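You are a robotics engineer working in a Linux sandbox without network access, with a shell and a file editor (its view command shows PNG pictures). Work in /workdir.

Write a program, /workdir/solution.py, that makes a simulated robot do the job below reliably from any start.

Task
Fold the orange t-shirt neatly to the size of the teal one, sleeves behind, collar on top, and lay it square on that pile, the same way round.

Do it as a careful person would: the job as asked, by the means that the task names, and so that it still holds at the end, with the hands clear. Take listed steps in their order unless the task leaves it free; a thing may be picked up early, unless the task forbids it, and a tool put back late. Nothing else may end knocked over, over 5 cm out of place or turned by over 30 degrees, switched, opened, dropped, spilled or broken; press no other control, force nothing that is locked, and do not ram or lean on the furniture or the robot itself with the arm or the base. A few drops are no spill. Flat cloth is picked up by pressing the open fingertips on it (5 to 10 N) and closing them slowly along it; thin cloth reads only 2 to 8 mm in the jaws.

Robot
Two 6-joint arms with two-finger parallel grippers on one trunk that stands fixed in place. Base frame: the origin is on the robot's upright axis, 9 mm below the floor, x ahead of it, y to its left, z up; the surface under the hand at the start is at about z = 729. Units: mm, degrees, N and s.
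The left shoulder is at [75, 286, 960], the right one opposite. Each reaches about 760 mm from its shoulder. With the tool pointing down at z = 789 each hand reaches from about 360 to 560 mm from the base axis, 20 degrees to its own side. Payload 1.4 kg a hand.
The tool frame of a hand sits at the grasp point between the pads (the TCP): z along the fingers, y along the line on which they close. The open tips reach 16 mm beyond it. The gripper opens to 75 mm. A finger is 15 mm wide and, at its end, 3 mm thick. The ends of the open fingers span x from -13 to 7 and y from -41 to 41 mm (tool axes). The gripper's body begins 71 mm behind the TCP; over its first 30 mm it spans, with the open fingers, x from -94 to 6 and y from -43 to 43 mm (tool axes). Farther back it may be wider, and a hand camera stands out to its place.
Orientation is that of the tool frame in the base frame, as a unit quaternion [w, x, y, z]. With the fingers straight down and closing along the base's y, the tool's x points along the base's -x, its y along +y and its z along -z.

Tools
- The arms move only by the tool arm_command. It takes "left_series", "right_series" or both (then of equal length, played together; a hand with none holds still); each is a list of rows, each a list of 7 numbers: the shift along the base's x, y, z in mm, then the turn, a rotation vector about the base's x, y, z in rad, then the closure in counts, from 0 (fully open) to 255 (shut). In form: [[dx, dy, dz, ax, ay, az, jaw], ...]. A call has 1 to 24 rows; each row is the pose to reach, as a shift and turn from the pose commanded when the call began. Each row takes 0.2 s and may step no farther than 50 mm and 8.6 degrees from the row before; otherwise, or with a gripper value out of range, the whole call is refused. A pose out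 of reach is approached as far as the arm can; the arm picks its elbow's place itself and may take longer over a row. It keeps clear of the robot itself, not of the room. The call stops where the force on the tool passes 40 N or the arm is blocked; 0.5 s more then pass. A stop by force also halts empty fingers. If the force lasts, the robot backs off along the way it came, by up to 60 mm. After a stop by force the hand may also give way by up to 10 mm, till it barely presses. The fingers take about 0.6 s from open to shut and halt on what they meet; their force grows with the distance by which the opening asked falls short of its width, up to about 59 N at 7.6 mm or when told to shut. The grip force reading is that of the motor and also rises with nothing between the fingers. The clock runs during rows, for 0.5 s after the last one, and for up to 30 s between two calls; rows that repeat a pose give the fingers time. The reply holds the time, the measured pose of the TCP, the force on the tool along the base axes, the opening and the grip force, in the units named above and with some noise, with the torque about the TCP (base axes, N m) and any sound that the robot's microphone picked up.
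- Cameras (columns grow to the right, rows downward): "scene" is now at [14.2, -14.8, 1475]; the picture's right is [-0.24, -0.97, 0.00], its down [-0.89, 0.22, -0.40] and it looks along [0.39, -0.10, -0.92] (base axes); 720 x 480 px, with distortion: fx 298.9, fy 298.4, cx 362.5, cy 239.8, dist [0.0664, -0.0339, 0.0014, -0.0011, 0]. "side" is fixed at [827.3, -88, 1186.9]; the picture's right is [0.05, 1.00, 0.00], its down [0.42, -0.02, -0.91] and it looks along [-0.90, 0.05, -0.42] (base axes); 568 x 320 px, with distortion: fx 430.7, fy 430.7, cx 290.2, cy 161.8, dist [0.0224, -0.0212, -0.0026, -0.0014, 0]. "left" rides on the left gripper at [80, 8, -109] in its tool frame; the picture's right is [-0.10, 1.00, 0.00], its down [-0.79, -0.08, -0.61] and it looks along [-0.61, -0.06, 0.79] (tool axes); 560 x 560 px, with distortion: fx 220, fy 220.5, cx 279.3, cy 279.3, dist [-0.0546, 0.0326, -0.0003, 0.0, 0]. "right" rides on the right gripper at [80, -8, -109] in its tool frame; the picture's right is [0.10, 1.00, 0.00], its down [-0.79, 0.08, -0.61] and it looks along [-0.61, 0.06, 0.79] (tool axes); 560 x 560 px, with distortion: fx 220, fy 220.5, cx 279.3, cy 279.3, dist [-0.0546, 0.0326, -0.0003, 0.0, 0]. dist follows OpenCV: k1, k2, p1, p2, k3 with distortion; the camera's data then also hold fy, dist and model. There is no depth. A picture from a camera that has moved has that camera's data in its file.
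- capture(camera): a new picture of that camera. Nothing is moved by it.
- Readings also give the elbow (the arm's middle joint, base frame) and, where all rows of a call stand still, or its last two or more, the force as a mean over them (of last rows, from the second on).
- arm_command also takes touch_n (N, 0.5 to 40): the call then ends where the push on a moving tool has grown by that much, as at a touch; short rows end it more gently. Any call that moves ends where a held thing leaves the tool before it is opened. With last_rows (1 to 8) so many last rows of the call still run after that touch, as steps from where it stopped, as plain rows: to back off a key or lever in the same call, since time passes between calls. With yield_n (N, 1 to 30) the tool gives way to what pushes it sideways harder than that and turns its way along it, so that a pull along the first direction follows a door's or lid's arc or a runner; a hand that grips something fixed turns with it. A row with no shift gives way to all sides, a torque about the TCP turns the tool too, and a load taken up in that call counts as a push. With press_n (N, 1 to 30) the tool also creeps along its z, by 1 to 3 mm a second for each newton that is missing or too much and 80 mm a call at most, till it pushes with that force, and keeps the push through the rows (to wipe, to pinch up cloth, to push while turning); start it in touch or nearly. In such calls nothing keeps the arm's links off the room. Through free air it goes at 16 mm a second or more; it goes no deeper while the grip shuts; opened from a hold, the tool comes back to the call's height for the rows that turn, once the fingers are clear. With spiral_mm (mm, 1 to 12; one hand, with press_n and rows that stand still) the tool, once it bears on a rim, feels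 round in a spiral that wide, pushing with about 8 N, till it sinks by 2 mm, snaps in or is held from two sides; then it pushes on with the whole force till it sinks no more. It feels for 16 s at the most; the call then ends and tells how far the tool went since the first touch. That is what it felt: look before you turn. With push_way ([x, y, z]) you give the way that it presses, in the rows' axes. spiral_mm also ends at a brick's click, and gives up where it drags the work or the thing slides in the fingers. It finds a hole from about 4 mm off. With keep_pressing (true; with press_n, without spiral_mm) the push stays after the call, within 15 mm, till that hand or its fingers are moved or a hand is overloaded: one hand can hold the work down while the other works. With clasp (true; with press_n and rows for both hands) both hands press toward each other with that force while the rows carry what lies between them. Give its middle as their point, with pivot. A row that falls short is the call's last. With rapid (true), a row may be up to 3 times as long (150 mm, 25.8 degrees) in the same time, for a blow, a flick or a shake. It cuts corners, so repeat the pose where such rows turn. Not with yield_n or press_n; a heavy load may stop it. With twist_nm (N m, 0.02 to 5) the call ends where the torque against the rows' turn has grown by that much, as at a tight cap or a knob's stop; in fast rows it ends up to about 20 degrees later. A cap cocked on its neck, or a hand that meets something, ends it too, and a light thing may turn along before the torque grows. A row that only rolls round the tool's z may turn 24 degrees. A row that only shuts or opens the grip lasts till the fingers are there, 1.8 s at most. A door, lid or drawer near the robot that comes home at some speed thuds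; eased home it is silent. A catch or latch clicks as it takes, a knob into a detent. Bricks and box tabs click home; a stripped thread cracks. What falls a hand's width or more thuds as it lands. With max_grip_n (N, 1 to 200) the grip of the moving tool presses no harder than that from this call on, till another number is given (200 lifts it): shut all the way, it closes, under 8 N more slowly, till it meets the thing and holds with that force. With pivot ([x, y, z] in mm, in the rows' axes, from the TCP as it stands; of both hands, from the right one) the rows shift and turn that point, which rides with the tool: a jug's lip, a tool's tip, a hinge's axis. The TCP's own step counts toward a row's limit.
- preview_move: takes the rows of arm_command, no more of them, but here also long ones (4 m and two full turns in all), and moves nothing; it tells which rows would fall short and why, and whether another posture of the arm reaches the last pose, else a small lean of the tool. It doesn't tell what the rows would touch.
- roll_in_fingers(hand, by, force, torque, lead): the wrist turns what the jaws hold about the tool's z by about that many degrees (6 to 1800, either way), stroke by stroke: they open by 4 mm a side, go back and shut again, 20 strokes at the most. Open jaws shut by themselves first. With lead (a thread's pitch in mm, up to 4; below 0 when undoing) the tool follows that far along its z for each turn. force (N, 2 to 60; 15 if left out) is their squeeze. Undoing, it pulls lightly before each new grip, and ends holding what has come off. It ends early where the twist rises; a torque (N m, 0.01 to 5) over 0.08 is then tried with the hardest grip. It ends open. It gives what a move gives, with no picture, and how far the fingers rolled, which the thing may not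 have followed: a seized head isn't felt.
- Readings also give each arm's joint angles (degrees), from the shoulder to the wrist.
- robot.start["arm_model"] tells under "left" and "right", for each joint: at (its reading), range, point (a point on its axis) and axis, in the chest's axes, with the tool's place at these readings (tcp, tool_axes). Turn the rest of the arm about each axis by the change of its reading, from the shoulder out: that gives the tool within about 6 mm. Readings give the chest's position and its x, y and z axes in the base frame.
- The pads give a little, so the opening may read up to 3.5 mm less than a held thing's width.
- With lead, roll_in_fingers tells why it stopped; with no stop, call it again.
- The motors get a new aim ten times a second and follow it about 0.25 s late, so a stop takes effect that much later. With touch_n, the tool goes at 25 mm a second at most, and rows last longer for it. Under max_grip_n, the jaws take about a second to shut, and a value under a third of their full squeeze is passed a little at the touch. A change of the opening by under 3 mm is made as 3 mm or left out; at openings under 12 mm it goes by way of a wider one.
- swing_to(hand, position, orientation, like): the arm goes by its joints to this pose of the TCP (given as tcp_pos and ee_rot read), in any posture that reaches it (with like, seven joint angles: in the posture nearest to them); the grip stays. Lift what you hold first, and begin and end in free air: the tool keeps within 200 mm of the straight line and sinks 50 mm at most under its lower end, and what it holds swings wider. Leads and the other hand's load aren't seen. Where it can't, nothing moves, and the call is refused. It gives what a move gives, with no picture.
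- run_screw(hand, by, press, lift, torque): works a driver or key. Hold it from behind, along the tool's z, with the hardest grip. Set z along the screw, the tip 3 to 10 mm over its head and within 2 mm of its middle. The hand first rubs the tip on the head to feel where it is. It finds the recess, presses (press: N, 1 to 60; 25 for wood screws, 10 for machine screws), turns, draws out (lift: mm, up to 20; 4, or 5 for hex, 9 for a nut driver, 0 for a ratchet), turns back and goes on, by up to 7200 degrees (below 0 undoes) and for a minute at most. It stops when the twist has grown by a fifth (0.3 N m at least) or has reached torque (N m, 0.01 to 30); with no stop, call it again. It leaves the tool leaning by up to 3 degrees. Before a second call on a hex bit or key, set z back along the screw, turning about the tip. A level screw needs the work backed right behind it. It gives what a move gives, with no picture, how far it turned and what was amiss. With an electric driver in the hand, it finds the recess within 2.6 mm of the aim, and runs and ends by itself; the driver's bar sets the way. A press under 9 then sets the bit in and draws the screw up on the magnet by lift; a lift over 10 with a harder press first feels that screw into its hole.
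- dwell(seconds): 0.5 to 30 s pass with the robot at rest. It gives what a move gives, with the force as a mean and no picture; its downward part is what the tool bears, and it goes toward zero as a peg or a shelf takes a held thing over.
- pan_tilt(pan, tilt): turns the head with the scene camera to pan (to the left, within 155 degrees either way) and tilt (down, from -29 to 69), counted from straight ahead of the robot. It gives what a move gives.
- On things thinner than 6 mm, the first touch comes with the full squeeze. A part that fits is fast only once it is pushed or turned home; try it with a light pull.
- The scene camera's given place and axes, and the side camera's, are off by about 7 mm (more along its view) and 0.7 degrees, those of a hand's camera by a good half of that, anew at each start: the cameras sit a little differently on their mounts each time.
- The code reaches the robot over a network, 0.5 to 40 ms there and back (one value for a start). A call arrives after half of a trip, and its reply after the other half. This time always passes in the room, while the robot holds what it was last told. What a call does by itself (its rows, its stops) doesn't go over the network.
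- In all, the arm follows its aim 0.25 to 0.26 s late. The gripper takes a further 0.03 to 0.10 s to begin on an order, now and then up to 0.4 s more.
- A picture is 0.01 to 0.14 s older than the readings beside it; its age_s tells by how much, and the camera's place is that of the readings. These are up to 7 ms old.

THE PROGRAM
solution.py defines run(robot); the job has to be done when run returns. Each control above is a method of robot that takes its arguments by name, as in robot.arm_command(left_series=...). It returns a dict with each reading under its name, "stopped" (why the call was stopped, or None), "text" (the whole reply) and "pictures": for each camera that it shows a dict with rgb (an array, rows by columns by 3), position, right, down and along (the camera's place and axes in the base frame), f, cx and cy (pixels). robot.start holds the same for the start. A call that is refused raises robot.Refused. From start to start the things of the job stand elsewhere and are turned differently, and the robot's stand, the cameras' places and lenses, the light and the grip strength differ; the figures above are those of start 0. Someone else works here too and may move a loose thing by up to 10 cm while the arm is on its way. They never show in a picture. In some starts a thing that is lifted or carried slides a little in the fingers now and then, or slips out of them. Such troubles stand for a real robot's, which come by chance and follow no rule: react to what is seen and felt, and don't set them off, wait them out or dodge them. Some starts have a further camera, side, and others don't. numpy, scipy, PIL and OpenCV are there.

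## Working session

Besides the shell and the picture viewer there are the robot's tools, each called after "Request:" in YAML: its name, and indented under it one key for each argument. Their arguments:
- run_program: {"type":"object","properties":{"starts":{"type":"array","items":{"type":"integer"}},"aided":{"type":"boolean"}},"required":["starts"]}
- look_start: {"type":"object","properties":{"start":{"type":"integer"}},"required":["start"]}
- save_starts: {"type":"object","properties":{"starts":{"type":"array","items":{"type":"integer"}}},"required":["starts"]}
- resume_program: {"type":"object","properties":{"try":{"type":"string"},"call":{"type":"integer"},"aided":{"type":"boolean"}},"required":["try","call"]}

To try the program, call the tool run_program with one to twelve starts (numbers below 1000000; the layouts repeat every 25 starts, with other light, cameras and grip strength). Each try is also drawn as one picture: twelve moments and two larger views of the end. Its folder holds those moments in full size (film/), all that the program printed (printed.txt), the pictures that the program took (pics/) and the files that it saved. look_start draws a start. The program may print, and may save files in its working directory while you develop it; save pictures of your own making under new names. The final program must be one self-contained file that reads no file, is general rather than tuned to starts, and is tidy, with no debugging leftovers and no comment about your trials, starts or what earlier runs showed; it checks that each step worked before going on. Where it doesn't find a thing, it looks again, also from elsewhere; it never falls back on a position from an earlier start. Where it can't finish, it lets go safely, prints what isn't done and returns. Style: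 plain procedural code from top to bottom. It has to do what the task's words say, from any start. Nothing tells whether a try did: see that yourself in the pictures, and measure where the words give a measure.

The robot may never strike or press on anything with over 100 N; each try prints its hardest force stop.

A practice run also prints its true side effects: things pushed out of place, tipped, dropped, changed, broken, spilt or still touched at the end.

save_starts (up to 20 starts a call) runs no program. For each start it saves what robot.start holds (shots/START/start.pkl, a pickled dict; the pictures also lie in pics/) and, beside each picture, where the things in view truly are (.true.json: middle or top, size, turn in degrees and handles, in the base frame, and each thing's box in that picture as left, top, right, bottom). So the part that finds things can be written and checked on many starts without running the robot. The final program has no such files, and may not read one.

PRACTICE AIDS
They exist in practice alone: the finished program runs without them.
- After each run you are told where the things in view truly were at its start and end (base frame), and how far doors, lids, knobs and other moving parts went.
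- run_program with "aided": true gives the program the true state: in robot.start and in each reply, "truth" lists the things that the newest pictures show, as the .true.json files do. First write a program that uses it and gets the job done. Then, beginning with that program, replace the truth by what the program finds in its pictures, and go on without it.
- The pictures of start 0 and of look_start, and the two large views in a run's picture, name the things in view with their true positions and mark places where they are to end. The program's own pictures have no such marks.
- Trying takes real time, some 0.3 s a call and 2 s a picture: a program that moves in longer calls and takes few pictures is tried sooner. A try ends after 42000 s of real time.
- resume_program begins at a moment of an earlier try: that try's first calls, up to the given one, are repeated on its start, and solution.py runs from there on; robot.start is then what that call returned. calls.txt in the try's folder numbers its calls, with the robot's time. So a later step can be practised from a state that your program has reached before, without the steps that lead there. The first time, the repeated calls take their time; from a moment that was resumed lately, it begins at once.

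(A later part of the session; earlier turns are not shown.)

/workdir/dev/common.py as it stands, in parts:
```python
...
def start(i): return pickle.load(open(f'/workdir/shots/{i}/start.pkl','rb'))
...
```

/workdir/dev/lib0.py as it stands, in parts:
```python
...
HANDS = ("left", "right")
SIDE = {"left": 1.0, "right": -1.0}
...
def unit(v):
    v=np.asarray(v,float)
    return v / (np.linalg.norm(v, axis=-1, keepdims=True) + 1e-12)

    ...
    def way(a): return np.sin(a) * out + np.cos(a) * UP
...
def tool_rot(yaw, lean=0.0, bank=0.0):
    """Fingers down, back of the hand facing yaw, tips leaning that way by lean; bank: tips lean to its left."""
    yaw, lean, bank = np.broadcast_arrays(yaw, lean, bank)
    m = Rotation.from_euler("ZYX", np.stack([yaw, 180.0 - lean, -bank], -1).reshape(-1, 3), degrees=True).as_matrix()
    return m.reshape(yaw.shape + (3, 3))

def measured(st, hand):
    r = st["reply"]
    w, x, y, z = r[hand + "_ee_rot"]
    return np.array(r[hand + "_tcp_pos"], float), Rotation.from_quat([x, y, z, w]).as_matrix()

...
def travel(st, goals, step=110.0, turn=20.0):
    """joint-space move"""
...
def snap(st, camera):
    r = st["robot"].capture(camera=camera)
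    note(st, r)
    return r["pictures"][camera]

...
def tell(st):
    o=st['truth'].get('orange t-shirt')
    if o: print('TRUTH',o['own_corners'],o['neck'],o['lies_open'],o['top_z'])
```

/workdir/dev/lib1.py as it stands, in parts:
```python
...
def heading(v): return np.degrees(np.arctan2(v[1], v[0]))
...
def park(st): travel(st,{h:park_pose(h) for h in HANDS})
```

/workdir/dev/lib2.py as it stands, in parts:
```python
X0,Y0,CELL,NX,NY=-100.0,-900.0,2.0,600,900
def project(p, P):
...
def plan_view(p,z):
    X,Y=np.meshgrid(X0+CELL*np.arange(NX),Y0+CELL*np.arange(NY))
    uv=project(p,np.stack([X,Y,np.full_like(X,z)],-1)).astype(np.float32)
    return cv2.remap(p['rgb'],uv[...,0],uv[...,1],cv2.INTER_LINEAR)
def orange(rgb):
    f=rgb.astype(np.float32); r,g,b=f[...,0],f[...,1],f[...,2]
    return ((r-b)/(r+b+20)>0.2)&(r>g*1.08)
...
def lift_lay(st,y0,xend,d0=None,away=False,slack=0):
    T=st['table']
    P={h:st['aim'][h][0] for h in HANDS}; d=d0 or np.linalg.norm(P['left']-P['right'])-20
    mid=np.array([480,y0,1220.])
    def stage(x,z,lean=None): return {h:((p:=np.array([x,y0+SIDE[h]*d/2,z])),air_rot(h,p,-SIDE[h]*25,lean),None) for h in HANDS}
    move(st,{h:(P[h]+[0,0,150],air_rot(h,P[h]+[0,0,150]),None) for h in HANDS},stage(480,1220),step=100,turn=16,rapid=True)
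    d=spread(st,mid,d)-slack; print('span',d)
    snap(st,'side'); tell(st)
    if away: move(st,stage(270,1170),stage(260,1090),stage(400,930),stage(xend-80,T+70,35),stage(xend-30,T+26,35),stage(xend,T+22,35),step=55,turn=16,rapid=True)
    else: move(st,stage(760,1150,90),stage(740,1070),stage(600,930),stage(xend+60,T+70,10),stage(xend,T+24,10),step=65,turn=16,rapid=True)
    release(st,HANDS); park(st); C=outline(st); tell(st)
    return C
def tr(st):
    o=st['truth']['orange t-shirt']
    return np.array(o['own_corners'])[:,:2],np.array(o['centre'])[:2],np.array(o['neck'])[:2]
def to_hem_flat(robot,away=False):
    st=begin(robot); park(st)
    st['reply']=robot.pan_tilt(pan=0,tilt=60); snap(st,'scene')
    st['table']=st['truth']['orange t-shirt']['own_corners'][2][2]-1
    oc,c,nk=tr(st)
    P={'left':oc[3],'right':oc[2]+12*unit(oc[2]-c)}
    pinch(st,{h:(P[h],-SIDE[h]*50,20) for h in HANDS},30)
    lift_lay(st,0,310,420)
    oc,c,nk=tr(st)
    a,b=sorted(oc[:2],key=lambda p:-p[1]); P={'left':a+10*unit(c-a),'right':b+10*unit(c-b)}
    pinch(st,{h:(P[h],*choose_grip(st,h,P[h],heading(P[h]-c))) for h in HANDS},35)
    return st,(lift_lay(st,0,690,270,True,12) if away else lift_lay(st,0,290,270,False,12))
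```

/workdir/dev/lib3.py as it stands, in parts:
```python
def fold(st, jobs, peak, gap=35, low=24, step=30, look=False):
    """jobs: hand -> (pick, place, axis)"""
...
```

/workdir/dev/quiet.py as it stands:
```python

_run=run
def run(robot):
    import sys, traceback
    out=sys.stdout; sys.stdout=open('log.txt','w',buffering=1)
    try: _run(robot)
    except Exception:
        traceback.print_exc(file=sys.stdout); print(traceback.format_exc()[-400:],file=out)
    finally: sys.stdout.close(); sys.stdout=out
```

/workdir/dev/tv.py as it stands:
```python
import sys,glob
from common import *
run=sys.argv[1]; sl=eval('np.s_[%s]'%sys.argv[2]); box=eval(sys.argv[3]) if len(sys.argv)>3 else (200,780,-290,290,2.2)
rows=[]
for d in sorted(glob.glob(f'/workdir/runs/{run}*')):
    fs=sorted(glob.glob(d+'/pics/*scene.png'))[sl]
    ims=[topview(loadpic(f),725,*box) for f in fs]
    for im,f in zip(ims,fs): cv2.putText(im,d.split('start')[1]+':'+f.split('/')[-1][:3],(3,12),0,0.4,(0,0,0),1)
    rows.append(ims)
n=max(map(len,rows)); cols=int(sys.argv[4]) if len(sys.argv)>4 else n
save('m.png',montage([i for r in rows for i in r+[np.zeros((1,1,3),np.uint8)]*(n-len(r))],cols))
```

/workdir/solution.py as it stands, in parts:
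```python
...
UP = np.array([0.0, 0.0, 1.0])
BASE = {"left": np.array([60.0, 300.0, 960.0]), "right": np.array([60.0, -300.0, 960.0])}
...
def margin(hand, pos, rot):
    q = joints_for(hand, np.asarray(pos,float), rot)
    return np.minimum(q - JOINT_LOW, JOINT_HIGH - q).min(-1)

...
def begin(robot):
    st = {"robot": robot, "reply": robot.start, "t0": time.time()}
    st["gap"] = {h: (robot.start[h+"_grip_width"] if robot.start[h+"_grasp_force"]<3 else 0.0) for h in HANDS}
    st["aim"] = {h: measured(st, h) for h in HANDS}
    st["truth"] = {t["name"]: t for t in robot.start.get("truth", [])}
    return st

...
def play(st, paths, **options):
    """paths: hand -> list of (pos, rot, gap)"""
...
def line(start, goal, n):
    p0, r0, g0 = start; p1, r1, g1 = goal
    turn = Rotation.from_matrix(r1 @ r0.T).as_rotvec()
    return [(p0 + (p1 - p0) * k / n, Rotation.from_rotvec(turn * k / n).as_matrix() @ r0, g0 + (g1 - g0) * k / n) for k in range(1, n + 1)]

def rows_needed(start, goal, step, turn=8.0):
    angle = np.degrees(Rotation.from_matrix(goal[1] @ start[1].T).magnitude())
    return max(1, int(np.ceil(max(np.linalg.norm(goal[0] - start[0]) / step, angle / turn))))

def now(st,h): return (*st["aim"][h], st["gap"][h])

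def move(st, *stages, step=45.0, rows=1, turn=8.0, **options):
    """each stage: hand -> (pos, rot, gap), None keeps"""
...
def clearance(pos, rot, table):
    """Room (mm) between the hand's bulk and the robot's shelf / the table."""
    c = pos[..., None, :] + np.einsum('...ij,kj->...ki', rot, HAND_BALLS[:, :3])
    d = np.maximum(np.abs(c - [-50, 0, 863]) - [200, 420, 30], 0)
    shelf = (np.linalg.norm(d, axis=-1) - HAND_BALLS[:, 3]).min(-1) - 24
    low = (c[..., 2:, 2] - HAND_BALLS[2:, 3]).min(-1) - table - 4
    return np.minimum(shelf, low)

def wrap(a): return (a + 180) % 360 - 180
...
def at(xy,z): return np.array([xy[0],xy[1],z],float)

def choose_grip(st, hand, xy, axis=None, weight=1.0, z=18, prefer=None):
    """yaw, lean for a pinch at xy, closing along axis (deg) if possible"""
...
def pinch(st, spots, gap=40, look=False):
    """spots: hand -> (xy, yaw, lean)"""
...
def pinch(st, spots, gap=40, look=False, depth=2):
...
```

```bash
cd /workdir/dev
cat > lib4.py <<'E'

from scipy import ndimage
from scipy.optimize import least_squares
def find_tip(p,pos,R,side):
    tip=pos+R@[-3,side*39,15]; a,b=project(p,[tip,pos+R@[-12,side*43,-25]])
    d=unit(a-b); n=np.array([-d[1],d[0]])
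    g=np.log(p['rgb'].max(-1).astype(np.float32)+25)
    s=np.arange(-13,13.1,.5); O=np.stack(np.meshgrid(s,s),-1).reshape(-1,1,2)+a
    def val(al,ac):
        q=O+np.outer(al,d)+np.outer(ac,n); return ndimage.map_coordinates(g,[q[...,1],q[...,0]],order=1,mode='nearest')
    al=-np.arange(1.,7); w=2-al*.25
    core=val(al,0*al); score=(np.minimum(val(al,w),val(al,-w))-core).mean(1)+(val([1.5,2.5],[0,0]).min(1)-core[:,:2].mean(1))
    k=score.argmax()
    return tip,O[k,0],score[k]
def corrected(p,fix):
    R=Rotation.from_rotvec(fix[3:6],degrees=True).as_matrix()
    return dict(p,position=p['position']+fix[:3],**{k:R@p[k] for k in ('right','down','along')})
def calibrate(st):
    seen=[]
    for x,y,z,yaw,lean in [(300,130,900,0,0),(460,100,870,0,5),(520,280,870,0,5),(330,330,870,10,0),(400,480,870,30,0),(400,150,990,-20,10)]:
        travel(st,{h:([x,SIDE[h]*y,z],tool_rot(SIDE[h]*yaw,lean),75) for h in HANDS})
        p=snap(st,'scene')
        seen+=[(SIDE[h],*find_tip(p,*measured(st,h),-SIDE[h])) for h in HANDS]
    s,P,U,_=map(np.array,zip(*[x for x in seen if x[3]>1.0]))
    def res(f): return np.r_[(project(corrected(p,f),P+s[:,None]*np.r_[f[6:],0])-U).ravel(),f/[6,6,8,.6,.6,.6,2.5,2.5]]
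    f=least_squares(res,np.zeros(8),loss='soft_l1').x; st['fix']=f
    print('calib',f.round(1),len(s),np.abs(res(f)[:-8]).mean().round(2))
def shirt_mask(st):
    p=corrected(snap(st,'scene'),st.get('fix',np.zeros(8)))
    m=orange(plan_view(p,st['table']+6)).astype(np.uint8)
    m[:,500:]=0; m[:,:130]=0; m[:150]=0; m[-150:]=0
    c=max(cv2.findContours(m,cv2.RETR_EXTERNAL,cv2.CHAIN_APPROX_NONE)[0],key=cv2.contourArea)
    m[:]=0; cv2.drawContours(m,[c],-1,1,-1)
    return m,c[:,0]*CELL+[X0,Y0]
HALF=np.array([[20,0],[60,0],[100,0],[150,50],[150,100],[150,150],[150,200],[120,380],[100,389],[80,398],[52,414],[35,408],[12,404]],float)
BODY=np.vstack([HALF,HALF*[-1,1]])
def fit_body(m,C):
    sd=CELL*(ndimage.distance_transform_edt(1-m)-ndimage.distance_transform_edt(m))
    def res(x):
        P=x[:2]+np.outer(BODY[:,0],way(x[2]+90))+np.outer(BODY[:,1]-210,way(x[2]))
        return ndimage.map_coordinates(sd,((P-[X0,Y0])/CELL).T[::-1],order=1)
    r=min((least_squares(res,np.r_[C.mean(0),a],loss='cauchy',f_scale=5) for a in range(0,360,30)),key=lambda r:r.cost)
    print('fit',r.x.round(),round(r.cost),np.abs(r.fun).max().round())
    return r.x[:2]-210*way(r.x[2]),way(r.x[2])
def tuck(st,frame,s,zone,h=None,edge=95):
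    o,up,lat=frame; m,C=shirt_mask(st); u=(C-o)@lat*s; v=(C-o)@up
    if zone=='hem': k=np.argmax(u-0.6*np.abs(v)); pu,pv,tv=u[k]-8,v[k]+15,min(v[k]+15,22)
    elif zone=='mid': k=np.argmax(u-3*np.abs(v-190)); pu,pv,tv=u[k]-6,v[k],v[k]
    else: k=np.argmax(u-1.5*np.abs(v-315)); pu,pv,tv=u[k]-6,v[k],v[k]
    print('tuck',zone,s,u[k].round(),v[k].round())
    if u[k]<edge+15: return
    h=h or ('left' if s*lat[1]>0 else 'right')
    fold(st,{h:(o+lat*s*pu+up*pv,o+lat*s*(2*edge-pu+12)+up*tv,heading(lat))},0.6*(pu-edge),low=27)
    park(st)
E
cat > e8.py <<'E'
def run(robot):
    k={298.9:0,339.6:1,300.2:2,291.3:0,334.6:1,348.2:2}[robot.start['pictures']['scene']['f']]
    st,C=to_hem_flat(robot,True); calibrate(st); park(st)
    m,C=shirt_mask(st); o,up=fit_body(m,C); lat=np.array([-up[1],up[0]]); lat*=np.sign(lat[1]); F=(o,up,lat)
    print('variant',k,'neck',(o+up*404).round(),tr(st)[2],'hem',o.round(),tr(st)[0][:2].mean(0))
    for s in (1,-1):
        for zone in [('hem','sleeve'),('sleeve','hem'),('mid','sleeve','hem')][k]: tuck(st,F,s,zone)
    m,C=shirt_mask(st); u=(C-o)@lat; v=(C-o)@up
    J={}
    for h in HANDS:
        s=SIDE[h]; q=C[np.argmax(s*u-v)]
        J[h]=(q+up*12-lat*s*8,o+up*350+lat*s*86,heading(lat*s-.5*up))
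    fold(st,J,120,gap=45,low=36)
    park(st); snap(st,'scene'); tell(st)
E
sed -i 's/lift_lay(st,0,690,270/lift_lay(st,0,640,270/' lib2.py; sed -i 's/stage(270,1170),stage(260,1090),stage(400,930)/stage(250,1170),stage(250,1090),stage(370,930)/' lib2.py
cat lib0.py lib1.py lib2.py lib3.py lib4.py e8.py quiet.py > ../solution.py
```

```text
(no output)
```

Request:
run_program:
  starts: [0,25,50,75,14,39]
  aided: true

```text
start 0: the program ran to its end; ended at 108 s after 82 calls; force stops 0; side effects: none; picture: runs/012_start0/film.png
truly, at the start (base frame, mm): orange t-shirt middle [343.0, -12.0, 759.0], its own corners (two of the hem, then the upper outer ends) [[311.0, -31.0, 731.0], [359.0, -30.0, 731.0], [416.0, -67.0, 730.0], [294.0, 70.0, 730.0]], the middle of its top edge [391.0, 31.0, 730.0], 20% lying open; folded teal t-shirt middle [385.0, -482.0, 760.0], turned -90.0 degrees; folded blue t-shirt middle [383.0, -479.0, 739.0], turned -93.0 degrees
truly, at the end (base frame, mm): orange t-shirt middle [383.0, -5.0, 742.0], its own corners (two of the hem, then the upper outer ends) [[305.0, 58.0, 741.0], [289.0, -86.0, 752.0], [344.0, -26.0, 745.0], [370.0, 43.0, 744.0]], the middle of its top edge [266.0, -10.0, 731.0], 31% lying open; folded teal t-shirt middle [385.0, -482.0, 760.0], turned -90.0 degrees; folded blue t-shirt middle [383.0, -479.0, 739.0], turned -93.0 degrees

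start 25: the program ran to its end; ended at 70 s after 58 calls; force stops 0; side effects: none; picture: runs/012_start25/film.png
truly, at the start (base frame, mm): orange t-shirt middle [343.0, -12.0, 756.0], its own corners (two of the hem, then the upper outer ends) [[311.0, -31.0, 728.0], [359.0, -30.0, 728.0], [416.0, -67.0, 727.0], [294.0, 70.0, 727.0]], the middle of its top edge [391.0, 31.0, 728.0], 20% lying open; folded teal t-shirt middle [385.0, -482.0, 758.0], turned -90.0 degrees; folded blue t-shirt middle [383.0, -479.0, 736.0], turned -93.0 degrees
truly, at the end (base frame, mm): orange t-shirt middle [413.0, -275.0, 740.0], its own corners (two of the hem, then the upper outer ends) [[501.0, -322.0, 728.0], [656.0, -287.0, 728.0], [321.0, -353.0, 727.0], [366.0, -214.0, 727.0]], the middle of its top edge [269.0, -311.0, 728.0], 43% lying open; folded teal t-shirt middle [385.0, -482.0, 758.0], turned -90.0 degrees; folded blue t-shirt middle [383.0, -479.0, 736.0], turned -93.0 degrees
 line 86, in play
    r = st["reply"] = st["robot"].arm_command(**rows, **options)
                      ~~~~~~~~~~~~~~~~~~~~~~~^^^^^^^^^^^^^^^^^^^
           ~~~~~~~~~~~~^^
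Refused: row 1 steps farther than a row can; nothing moved

start 50: the program ran to its end; ended at 140 s after 98 calls; force stops 0; side effects: none; picture: runs/012_start50/film.png
truly, at the start (base frame, mm): orange t-shirt middle [343.0, -12.0, 756.0], its own corners (two of the hem, then the upper outer ends) [[311.0, -31.0, 727.0], [359.0, -30.0, 727.0], [416.0, -67.0, 727.0], [294.0, 70.0, 727.0]], the middle of its top edge [391.0, 31.0, 727.0], 20% lying open; folded teal t-shirt middle [385.0, -482.0, 757.0], turned -90.0 degrees; folded blue t-shirt middle [383.0, -479.0, 736.0], turned -93.0 degrees
truly, at the end (base frame, mm): orange t-shirt middle [392.0, -25.0, 742.0], its own corners (two of the hem, then the upper outer ends) [[299.0, 27.0, 738.0], [390.0, -80.0, 765.0], [360.0, -127.0, 753.0], [401.0, 24.0, 741.0]], the middle of its top edge [257.0, -21.0, 728.0], 32% lying open; folded teal t-shirt middle [385.0, -482.0, 757.0], turned -90.0 degrees; folded blue t-shirt middle [383.0, -479.0, 736.0], turned -93.0 degrees

start 75: the program ran to its end; ended at 113 s after 82 calls; force stops 0; side effects: none; picture: runs/012_start75/film.png
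truly, at the start (base frame, mm): orange t-shirt middle [343.0, -12.0, 748.0], its own corners (two of the hem, then the upper outer ends) [[311.0, -31.0, 719.0], [359.0, -30.0, 719.0], [416.0, -67.0, 719.0], [294.0, 70.0, 719.0]], the middle of its top edge [391.0, 31.0, 719.0], 20% lying open; folded teal t-shirt middle [385.0, -482.0, 749.0], turned -90.0 degrees; folded blue t-shirt middle [383.0, -479.0, 728.0], turned -93.0 degrees
truly, at the end (base frame, mm): orange t-shirt middle [408.0, 9.0, 730.0], its own corners (two of the hem, then the upper outer ends) [[313.0, 115.0, 725.0], [533.0, 63.0, 729.0], [331.0, -73.0, 724.0], [359.0, 62.0, 729.0]], the middle of its top edge [266.0, -13.0, 719.0], 40% lying open; folded teal t-shirt middle [385.0, -482.0, 749.0], turned -90.0 degrees; folded blue t-shirt middle [383.0, -479.0, 728.0], turned -93.0 degrees

start 14: the program ran to its end; ended at 107 s after 75 calls; force stops 0; side effects: none; picture: runs/012_start14/film.png
truly, at the start (base frame, mm): orange t-shirt middle [299.0, -94.0, 741.0], its own corners (two of the hem, then the upper outer ends) [[263.0, -103.0, 713.0], [309.0, -116.0, 713.0], [353.0, -168.0, 712.0], [276.0, -1.0, 712.0]], the middle of its top edge [358.0, -67.0, 713.0], 21% lying open; folded teal t-shirt middle [442.0, -596.0, 743.0], turned -65.0 degrees; folded blue t-shirt middle [439.0, -596.0, 721.0], turned -68.0 degrees
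truly, at the end (base frame, mm): orange t-shirt middle [370.0, -32.0, 726.0], its own corners (two of the hem, then the upper outer ends) [[284.0, 73.0, 744.0], [287.0, -107.0, 736.0], [342.0, -27.0, 748.0], [360.0, 21.0, 726.0]], the middle of its top edge [253.0, -14.0, 713.0], 28% lying open; folded teal t-shirt middle [442.0, -596.0, 743.0], turned -65.0 degrees; folded blue t-shirt middle [439.0, -596.0, 721.0], turned -68.0 degrees

start 39: the program ran to its end; ended at 136 s after 97 calls; force stops 0; side effects: none; picture: runs/012_start39/film.png
truly, at the start (base frame, mm): orange t-shirt middle [299.0, -94.0, 749.0], its own corners (two of the hem, then the upper outer ends) [[263.0, -103.0, 721.0], [309.0, -116.0, 721.0], [353.0, -168.0, 720.0], [276.0, -1.0, 720.0]], the middle of its top edge [358.0, -67.0, 720.0], 21% lying open; folded teal t-shirt middle [442.0, -596.0, 750.0], turned -65.0 degrees; folded blue t-shirt middle [439.0, -596.0, 729.0], turned -68.0 degrees
truly, at the end (base frame, mm): orange t-shirt middle [457.0, -7.0, 730.0], its own corners (two of the hem, then the upper outer ends) [[657.0, 103.0, 721.0], [652.0, -68.0, 735.0], [349.0, -34.0, 738.0], [360.0, 78.0, 745.0]], the middle of its top edge [259.0, -17.0, 721.0], 56% lying open; folded teal t-shirt middle [442.0, -596.0, 750.0], turned -65.0 degrees; folded blue t-shirt middle [439.0, -596.0, 729.0], turned -68.0 degrees
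```

```bash
cd /workdir/dev; for d in ../runs/012_*; do grep -h "^calib\|variant\|^fit" $d/log.txt | tr '\n' ' '; echo; done; python3 tv.py 012 10: '(190,700,-250,250,2.3)'
```

```text
calib [ 19.6 -11.1  -8.6   0.8   0.5   0.7   0.5   0.1] 12 0.69 fit [450.  -6. 179.] 276 14.0 variant 0 neck [256.  -3.] [244. -16.] hem [660. -10.] [651.5  -6.5] 
calib [ 5.7  6.1 -1.  -0.1  0.5 -0.2  0.1 -2.9] 12 0.55 fit [456. -21. 186.] 393 18.0 variant 1 neck [263. -39.] [247. -13.] hem [665.  -0.] [654.  -3.] 
calib [ 14.9 -10.1  -8.3   0.7   0.5   0.7   0.3   0.3] 12 0.64 fit [ 443. -328.  172.] 953 166.0 variant 1 neck [ 251. -299.] [ 268. -300.] hem [ 651. -358.] [ 577.5 -305. ] 
calib [ 1.6 -0.   1.5  0.   0.4 -0.8  0.1 -3.9] 12 0.56 fit [457.  -2. 180.] 361 16.0 variant 2 neck [263.  -3.] [250. -17.] hem [667.  -1.] [654.   1.] 
calib [  7.3 -18.2   5.9   1.2   0.1   0.3   0.3  -0.9] 12 0.63 fit [450. -13. 181.] 278 18.0 variant 2 neck [256. -17.] [246. -25.] hem [660.  -9.] [655.  -2.] 
calib [ 20.  -10.  -11.5   1.1   0.8   0.1   0.2  -0. ] 12 0.62 fit [458.  -9. 182.] 251 13.0 variant 0 neck [264. -15.] [250. -22.] hem [668.  -3.] [645.5  -3. ] 
```

View /workdir/tmp/m.png

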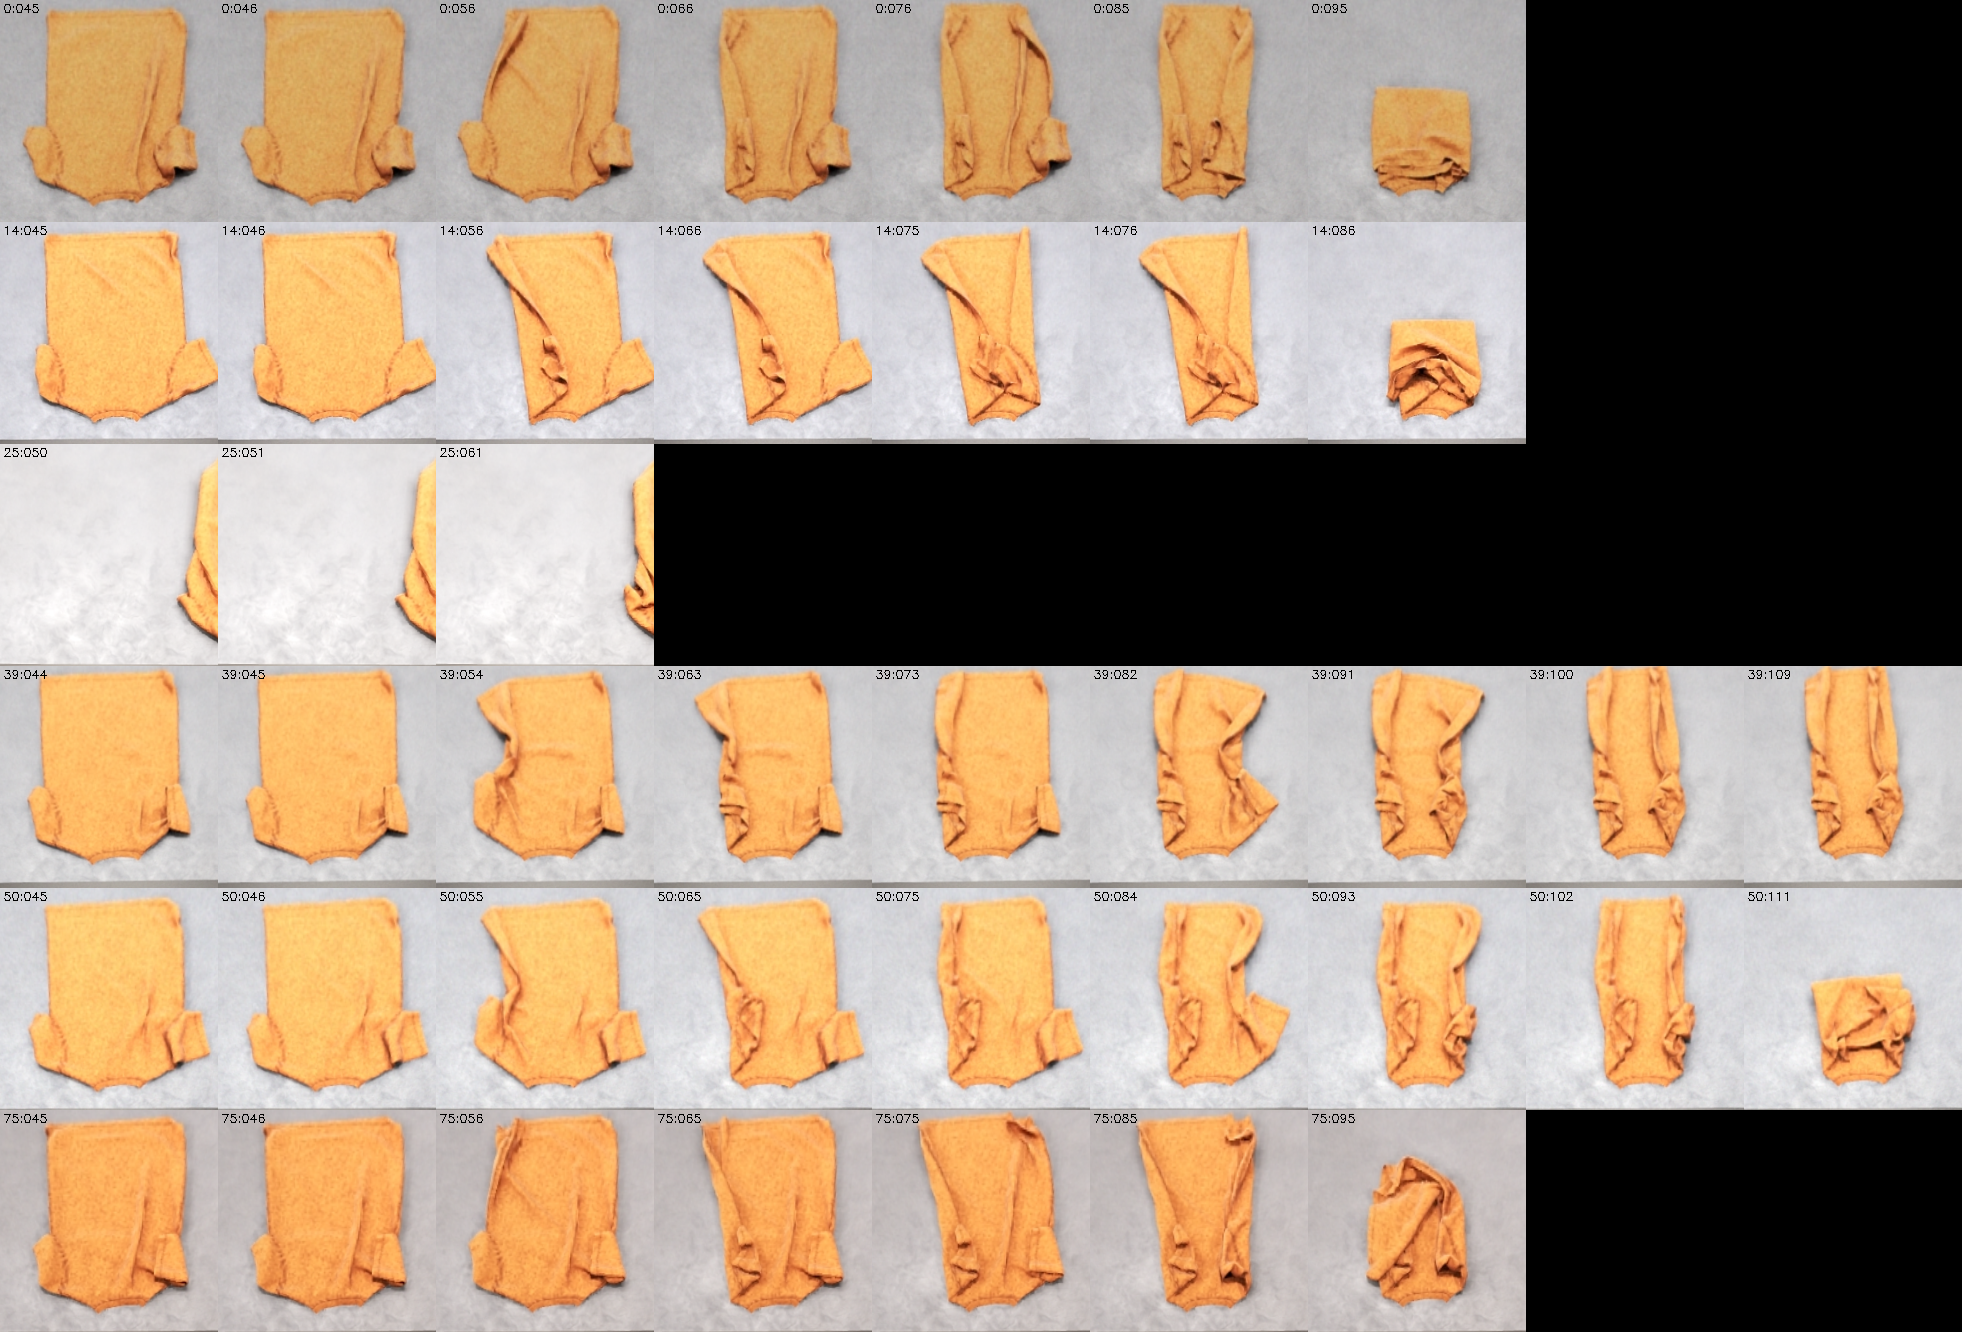

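```bash
cd /workdir/dev
sed -i 's/tip=pos+R@\[-3,side\*39,15\]/tip=pos+R@[5,side*39,15]/' lib4.py
cat > lib5.py <<'E'

TIP=np.array([-3.,0,13])
def orient_path(st,h,pts,yaws,end_rot=None):
    """tool poses along fingertip points; keeps near the wanted yaws, as upright as reach allows"""
    dy,tilt=[a.ravel() for a in np.meshgrid(np.arange(-110,111,10.),np.arange(-30,111,7.))]
    prevR=st['aim'][h][1][None]; cost=np.zeros(1); back=[]; Rs=[]
    for i,(p,y) in enumerate(zip(pts,yaws)):
        rad=heading(p-BASE[h])
        R=tool_rot(rad,tilt)@Rotation.from_euler('z',-dy,degrees=True).as_matrix()
        if end_rot is not None and i==len(pts)-1: R=end_rot[None]; own=np.zeros(1)
        else:
            P=p-R@TIP
            own=0.6*np.abs(wrap(rad+dy-y))+0.5*np.abs(tilt)+40*np.maximum(0,4-margin(h,P,R))+20*np.maximum(0,-clearance(P,R,st['table']))
        ang=np.degrees(np.arccos(np.clip((R.reshape(-1,9)@prevR.reshape(-1,9).T-1)/2,-1,1)))
        tot=cost+0.12*ang**2+50*np.maximum(0,ang-20)
        back.append(tot.argmin(1)); cost=tot.min(1)+own; prevR=R; Rs.append(R)
    k=cost.argmin(); out=[]
    for p,R,b in zip(pts[::-1],Rs[::-1],back[::-1]):
        out.append((p-R[k]@TIP,R[k],st['gap'][h])); k=b[k]
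    return out[::-1]
def tip_of(st,h,true=False):
    p,R=measured(st,h) if true else st['aim'][h]
    return p+R@TIP
def bar_now(st):
    a,b=tip_of(st,'left'),tip_of(st,'right')
    return np.r_[(a+b)/2,wrap(heading(a-b)-90),np.linalg.norm((a-b)[:2])]
def take(st,spots,gap=35,look=False):
    pinch(st,{h:(s[0]-(tool_rot(*s[1:])@TIP)[:2],*s[1:]) for h,s in spots.items()},gap,look)
    f=bar_now(st)[3] if len(spots)>1 else 0
    st['twist']={h:s[1]-f for h,s in spots.items()}
    print('took',{h:(np.round(s[1:]),st['reply'][h+'_grip_width']) for h,s in spots.items()})
def carry(st,*stages):
    """stage: (x,y,z,facing,span,step)"""
    cur=bar_now(st); B=[]
    for s in stages:
        g=np.array(s[:5],float); n=int(np.ceil((np.linalg.norm((g-cur)[:3])+np.radians(abs(g[3]-cur[3]))*max(g[4]/2,200)+abs(g[4]-cur[4])/2+.01)/s[5]))
        B+=[cur+(g-cur)*k/n for k in range(1,n+1)]; cur=g
    paths={h:orient_path(st,h,[at(b[:2]+SIDE[h]*b[4]/2*way(b[3]+90),b[2]) for b in B],[b[3]+st['twist'][h] for b in B]) for h in HANDS}
    return safe_play(st,paths)
def safe_play(st,paths):
    out={h:[] for h in paths}; cur={h:now(st,h) for h in paths}
    for i in range(len(next(iter(paths.values())))):
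        n=max(rows_needed(cur[h],paths[h][i],140,24) for h in paths)
        for h in paths: out[h]+=line(cur[h],paths[h][i],n); cur[h]=paths[h][i]
    return play(st,out,rapid=True)
def tauten(st,top=560):
    b=bar_now(st)
    while b[4]<top:
        got=np.linalg.norm(tip_of(st,'left',True)-tip_of(st,'right',True))
        if b[4]-got>24: return got-0.35*(b[4]-got)
        b[4]+=40; carry(st,(*b,40))
    return b[4]
def let_go(st,hands,gap=30):
    move(st,{h:(None,None,gap) for h in hands})
    safe_play(st,{h:line(now(st,h),(st['aim'][h][0]+unit(UP-st['aim'][h][1][:,2])*70,st['aim'][h][1],gap),3) for h in hands})
def lay_flat(st,end,face,span,L=420):
    T=st['table']; f=way(face); end=np.asarray(end,float); b=bar_now(st)
    carry(st,(*b[:2],T+150,b[3],b[4]-10,80),(*(end+f*160),T+L+80,face,span,90))
    d=tauten(st); print('span',d)
    carry(st,(*(end+f*370),T+L+10,face,d,60),(*(end+f*370),T+L-30,face,d,25),(*(end+f*70),T+60,face,d,55),(*(end+f*35),T+14,face,d,30),(*end,T+9,face,d,20))
    let_go(st,HANDS); park(st)
def face_up(robot):
    st=begin(robot); park(st)
    st['reply']=robot.pan_tilt(pan=0,tilt=60); snap(st,'scene')
    st['table']=st['truth']['orange t-shirt']['own_corners'][2][2]-1
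    calibrate(st)
    oc,c,nk=tr(st)
    P={'left':oc[3],'right':oc[2]+12*unit(oc[2]-c)}
    take(st,{h:(P[h],-SIDE[h]*50,20) for h in HANDS},30)
    lay_flat(st,[320,0],0,420,330); snap(st,'scene')
    oc,c,nk=tr(st)
    a,b=sorted(oc[:2],key=lambda p:-p[1]); P={'left':a+10*unit(c-a),'right':b+10*unit(c-b)}
    take(st,{h:(P[h],*choose_grip(st,h,P[h],heading(P[h]-c))) for h in HANDS},35)
    lay_flat(st,[370,-110],35,280)
    return st
def japanese(st,axis,hrev,x0=350,u0=95,gap=35):
    T=st['table']
    m,C=shirt_mask(st); o,up=fit_body(m,C); lat=np.array([-up[1],up[0]]); u=(C-o)@lat; v=(C-o)@up
    print('neck',(o+up*404).round(),tr(st)[2],'hem',o.round(),tr(st)[0][:2].mean(0))
    k=np.abs(u-u0)<4; ins=14 if axis==90 else 8
    P={'left':o+lat*u0+up*(v[k].max()-ins),'right':o+lat*u0+up*(v[k].min()+ins)}
    take(st,{h:(P[h],*choose_grip(st,h,P[h],heading(up)+axis,2)) for h in HANDS},gap,True)
    b=bar_now(st)
    carry(st,(*(b[:2]-lat*30),T+150,b[3],b[4]-5,50),(x0+60,0,T+400,0,b[4],60))
    d=tauten(st); print('span',d); snap(st,'side'); snap(st,'scene')
    carry(st,(x0+60,0,T+340,0,d,30),(x0+200,0,T+hrev+15,0,d,30),(x0+220,0,T+hrev,0,d,20),(x0+190,0,T+hrev-40,0,d,25),(x0+40,0,T+35,0,d,30),(x0,0,T+12,0,d,20))
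    let_go(st,HANDS); park(st)
def strip_frame(st):
    m,C=shirt_mask(st); (cx,cy),(w,l),a=cv2.minAreaRect(C.astype(np.float32))
    up=way(a if w>l else a+90); c=np.array([cx,cy]); up*=np.sign(up@(tr(st)[2]-c)); print('rect',round(min(w,l)),round(max(w,l))); tell(st)
    return C,c,up,np.array([-up[1],up[0]])
def halve(st,axis,gap=40):
    T=st['table']; C,c,up,lat=strip_frame(st); u=(C-c)@lat; v=(C-c)@up; v0=v.max()-228
    k=np.abs(v-v0)<5; ins=16 if axis==0 else 10
    P={'left':c+up*v0+lat*(u[k].max()-ins),'right':c+up*v0+lat*(u[k].min()+ins)}
    take(st,{h:(P[h],*choose_grip(st,h,P[h],heading(up)+axis,2)) for h in HANDS},gap,True)
    b=bar_now(st); q=b[:2]; d=b[4]-(0 if axis==0 else 6)
    carry(st,(*(q+up*40),T+100,b[3],d,35),(*(q+up*130),T+205,b[3],d,35),(*(q+up*130),T+206,b[3],d,.4))
    snap(st,'side')
    carry(st,(*(q+up*90),T+170,b[3],d,25),(*(q-up*60),T+45,b[3],d,30),(*(q-up*90),T+16,b[3],d,20))
    let_go(st,HANDS); park(st)
E
cat > e9.py <<'E'
def run(robot):
    k={298.9:0,339.6:1,300.2:2,291.3:3,334.6:4,348.2:5}[robot.start['pictures']['scene']['f']]
    st=face_up(robot); print('variant',k)
    japanese(st,[90,0][k%2],[150,165,180][k//2])
    halve(st,[0,90][k//3])
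    strip_frame(st)
E
cat lib[0-5].py e9.py quiet.py > ../solution.py
```

```text
(no output)
```

Request:
run_program:
  starts: [0,25,50,75,14,39]
  aided: true

```text
start 0: the program ran to its end; ended at 46 s after 42 calls; force stops 0; side effects: none; picture: runs/013_start0/film.png
truly, at the start (base frame, mm): orange t-shirt middle [343.0, -12.0, 759.0], its own corners (two of the hem, then the upper outer ends) [[311.0, -31.0, 731.0], [359.0, -30.0, 731.0], [416.0, -67.0, 730.0], [294.0, 70.0, 730.0]], the middle of its top edge [391.0, 31.0, 730.0], 20% lying open; folded teal t-shirt middle [385.0, -482.0, 760.0], turned -90.0 degrees; folded blue t-shirt middle [383.0, -479.0, 739.0], turned -93.0 degrees
truly, at the end (base frame, mm): orange t-shirt middle [798.0, -157.0, 760.0], its own corners (two of the hem, then the upper outer ends) [[861.0, -95.0, 731.0], [783.0, -135.0, 838.0], [779.0, -229.0, 730.0], [690.0, -170.0, 737.0]], the middle of its top edge [895.0, -198.0, 737.0], 17% lying open; folded teal t-shirt middle [385.0, -482.0, 760.0], turned -90.0 degrees; folded blue t-shirt middle [383.0, -479.0, 739.0], turned -93.0 degrees
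lat*u0+up*(v[k].max()-ins),'right':o+lat*u0+up*(v[k].min()+ins)}
                           ~~~~~~~~^^
    return umr_maximum(a, axis, None, out, keepdims, initial, where)
ValueError: zero-size array to reduction operation maximum which has no identity

start 25: the program ran to its end; ended at 76 s after 68 calls; force stops 0; side effects: none; picture: runs/013_start25/film.png
truly, at the start (base frame, mm): orange t-shirt middle [343.0, -12.0, 756.0], its own corners (two of the hem, then the upper outer ends) [[311.0, -31.0, 728.0], [359.0, -30.0, 728.0], [416.0, -67.0, 727.0], [294.0, 70.0, 727.0]], the middle of its top edge [391.0, 31.0, 728.0], 20% lying open; folded teal t-shirt middle [385.0, -482.0, 758.0], turned -90.0 degrees; folded blue t-shirt middle [383.0, -479.0, 736.0], turned -93.0 degrees
truly, at the end (base frame, mm): orange t-shirt middle [410.0, 10.0, 736.0], its own corners (two of the hem, then the upper outer ends) [[303.0, -168.0, 740.0], [467.0, -205.0, 728.0], [402.0, 83.0, 727.0], [411.0, 145.0, 736.0]], the middle of its top edge [448.0, 206.0, 734.0], 47% lying open; folded teal t-shirt middle [385.0, -482.0, 758.0], turned -90.0 degrees; folded blue t-shirt middle [383.0, -479.0, 736.0], turned -93.0 degrees

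start 50: the program ran to its end; ended at 83 s after 70 calls; force stops 0; side effects: none; picture: runs/013_start50/film.png
truly, at the start (base frame, mm): orange t-shirt middle [343.0, -12.0, 756.0], its own corners (two of the hem, then the upper outer ends) [[311.0, -31.0, 727.0], [359.0, -30.0, 727.0], [416.0, -67.0, 727.0], [294.0, 70.0, 727.0]], the middle of its top edge [391.0, 31.0, 727.0], 20% lying open; folded teal t-shirt middle [385.0, -482.0, 757.0], turned -90.0 degrees; folded blue t-shirt middle [383.0, -479.0, 736.0], turned -93.0 degrees
truly, at the end (base frame, mm): orange t-shirt middle [428.0, 37.0, 736.0], its own corners (two of the hem, then the upper outer ends) [[351.0, -182.0, 737.0], [527.0, -137.0, 744.0], [379.0, 107.0, 727.0], [448.0, 101.0, 738.0]], the middle of its top edge [443.0, 215.0, 728.0], 50% lying open; folded teal t-shirt middle [385.0, -482.0, 757.0], turned -90.0 degrees; folded blue t-shirt middle [383.0, -479.0, 736.0], turned -93.0 degrees

start 75: the program ran to its end; ended at 47 s after 42 calls; force stops 0; side effects: none; picture: runs/013_start75/film.png
truly, at the start (base frame, mm): orange t-shirt middle [343.0, -12.0, 748.0], its own corners (two of the hem, then the upper outer ends) [[311.0, -31.0, 719.0], [359.0, -30.0, 719.0], [416.0, -67.0, 719.0], [294.0, 70.0, 719.0]], the middle of its top edge [391.0, 31.0, 719.0], 20% lying open; folded teal t-shirt middle [385.0, -482.0, 749.0], turned -90.0 degrees; folded blue t-shirt middle [383.0, -479.0, 728.0], turned -93.0 degrees
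truly, at the end (base frame, mm): orange t-shirt middle [811.0, -139.0, 747.0], its own corners (two of the hem, then the upper outer ends) [[825.0, -74.0, 731.0], [835.0, -54.0, 720.0], [835.0, -242.0, 719.0], [724.0, -131.0, 725.0]], the middle of its top edge [859.0, -164.0, 719.0], 18% lying open; folded teal t-shirt middle [385.0, -482.0, 749.0], turned -90.0 degrees; folded blue t-shirt middle [383.0, -479.0, 728.0], turned -93.0 degrees
lat*u0+up*(v[k].max()-ins),'right':o+lat*u0+up*(v[k].min()+ins)}
                           ~~~~~~~~^^
    return umr_maximum(a, axis, None, out, keepdims, initial, where)
ValueError: zero-size array to reduction operation maximum which has no identity

start 14: the program ran to its end; ended at 89 s after 70 calls; force stops 0; side effects: none; picture: runs/013_start14/film.png
truly, at the start (base frame, mm): orange t-shirt middle [299.0, -94.0, 741.0], its own corners (two of the hem, then the upper outer ends) [[263.0, -103.0, 713.0], [309.0, -116.0, 713.0], [353.0, -168.0, 712.0], [276.0, -1.0, 712.0]], the middle of its top edge [358.0, -67.0, 713.0], 21% lying open; folded teal t-shirt middle [442.0, -596.0, 743.0], turned -65.0 degrees; folded blue t-shirt middle [439.0, -596.0, 721.0], turned -68.0 degrees
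truly, at the end (base frame, mm): orange t-shirt middle [437.0, 15.0, 720.0], its own corners (two of the hem, then the upper outer ends) [[345.0, -186.0, 731.0], [547.0, -137.0, 733.0], [372.0, 93.0, 712.0], [470.0, 98.0, 717.0]], the middle of its top edge [440.0, 192.0, 713.0], 50% lying open; folded teal t-shirt middle [442.0, -596.0, 743.0], turned -65.0 degrees; folded blue t-shirt middle [439.0, -596.0, 721.0], turned -68.0 degrees

start 39: the program ran to its end; ended at 53 s after 42 calls; force stops 0; side effects: none; picture: runs/013_start39/film.png
truly, at the start (base frame, mm): orange t-shirt middle [299.0, -94.0, 749.0], its own corners (two of the hem, then the upper outer ends) [[263.0, -103.0, 721.0], [309.0, -116.0, 721.0], [353.0, -168.0, 720.0], [276.0, -1.0, 720.0]], the middle of its top edge [358.0, -67.0, 720.0], 21% lying open; folded teal t-shirt middle [442.0, -596.0, 750.0], turned -65.0 degrees; folded blue t-shirt middle [439.0, -596.0, 729.0], turned -68.0 degrees
truly, at the end (base frame, mm): orange t-shirt middle [810.0, -142.0, 747.0], its own corners (two of the hem, then the upper outer ends) [[828.0, -79.0, 721.0], [884.0, -71.0, 721.0], [734.0, -204.0, 720.0], [746.0, -145.0, 726.0]], the middle of its top edge [861.0, -196.0, 720.0], 20% lying open; folded teal t-shirt middle [442.0, -596.0, 750.0], turned -65.0 degrees; folded blue t-shirt middle [439.0, -596.0, 729.0], turned -68.0 degrees
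lat*u0+up*(v[k].max()-ins),'right':o+lat*u0+up*(v[k].min()+ins)}
                           ~~~~~~~~^^
    return umr_maximum(a, axis, None, out, keepdims, initial, where)
ValueError: zero-size array to reduction operation maximum which has no identity
```

```bash
cd /workdir/dev; for d in ../runs/013_*; do grep -h "^took\|variant\|^neck\|^rect" $d/log.txt | tail -n +3| sed -e 's/array//g' -e "s/'left'://" -e "s/'right'://" | tr -d '()' | tr '\n' ' ' | tr -s ' '; echo; done; python3 tv.py 013 9: '(190,760,-290,330,2.6)'
```

```text
variant 0 neck [1593. -755.] [ 895. -198.] hem [1316. -461.] [ 822. -115.] 
variant 4 neck [692. 69.] [692. 73.] hem [ 352. -150.] [ 375. -114.] took { [30., 30.], 2.6, [35., 0.], 2.0} rect 229 428 took { [-95., 0.], 3.5, [85., 15.], 2.6} rect 229 417 
variant 1 neck [694. 109.] [697. 102.] hem [ 363. -122.] [ 380.5 -109.5] took { [-55., 30.], 2.1, [125., 0.], 3.3} rect 222 428 took { [0., 0.], 0.0, [ 0., 10.], 0.0} rect 222 428 
variant 5 neck [1520. -373.] [ 861. -196.] hem [1529. -777.] [856. -75.] 
variant 2 neck [700. 91.] [703. 97.] hem [ 361. -128.] [ 377.5 -113. ] took { [30., 30.], 2.9, [35., 0.], 2.9} rect 208 430 took { [0., 0.], 0.0, [ 0., 15.], 0.0} rect 208 430 
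variant 3 neck [1689. -627.] [ 859. -164.] hem [1456. -298.] [830. -64.] 
```

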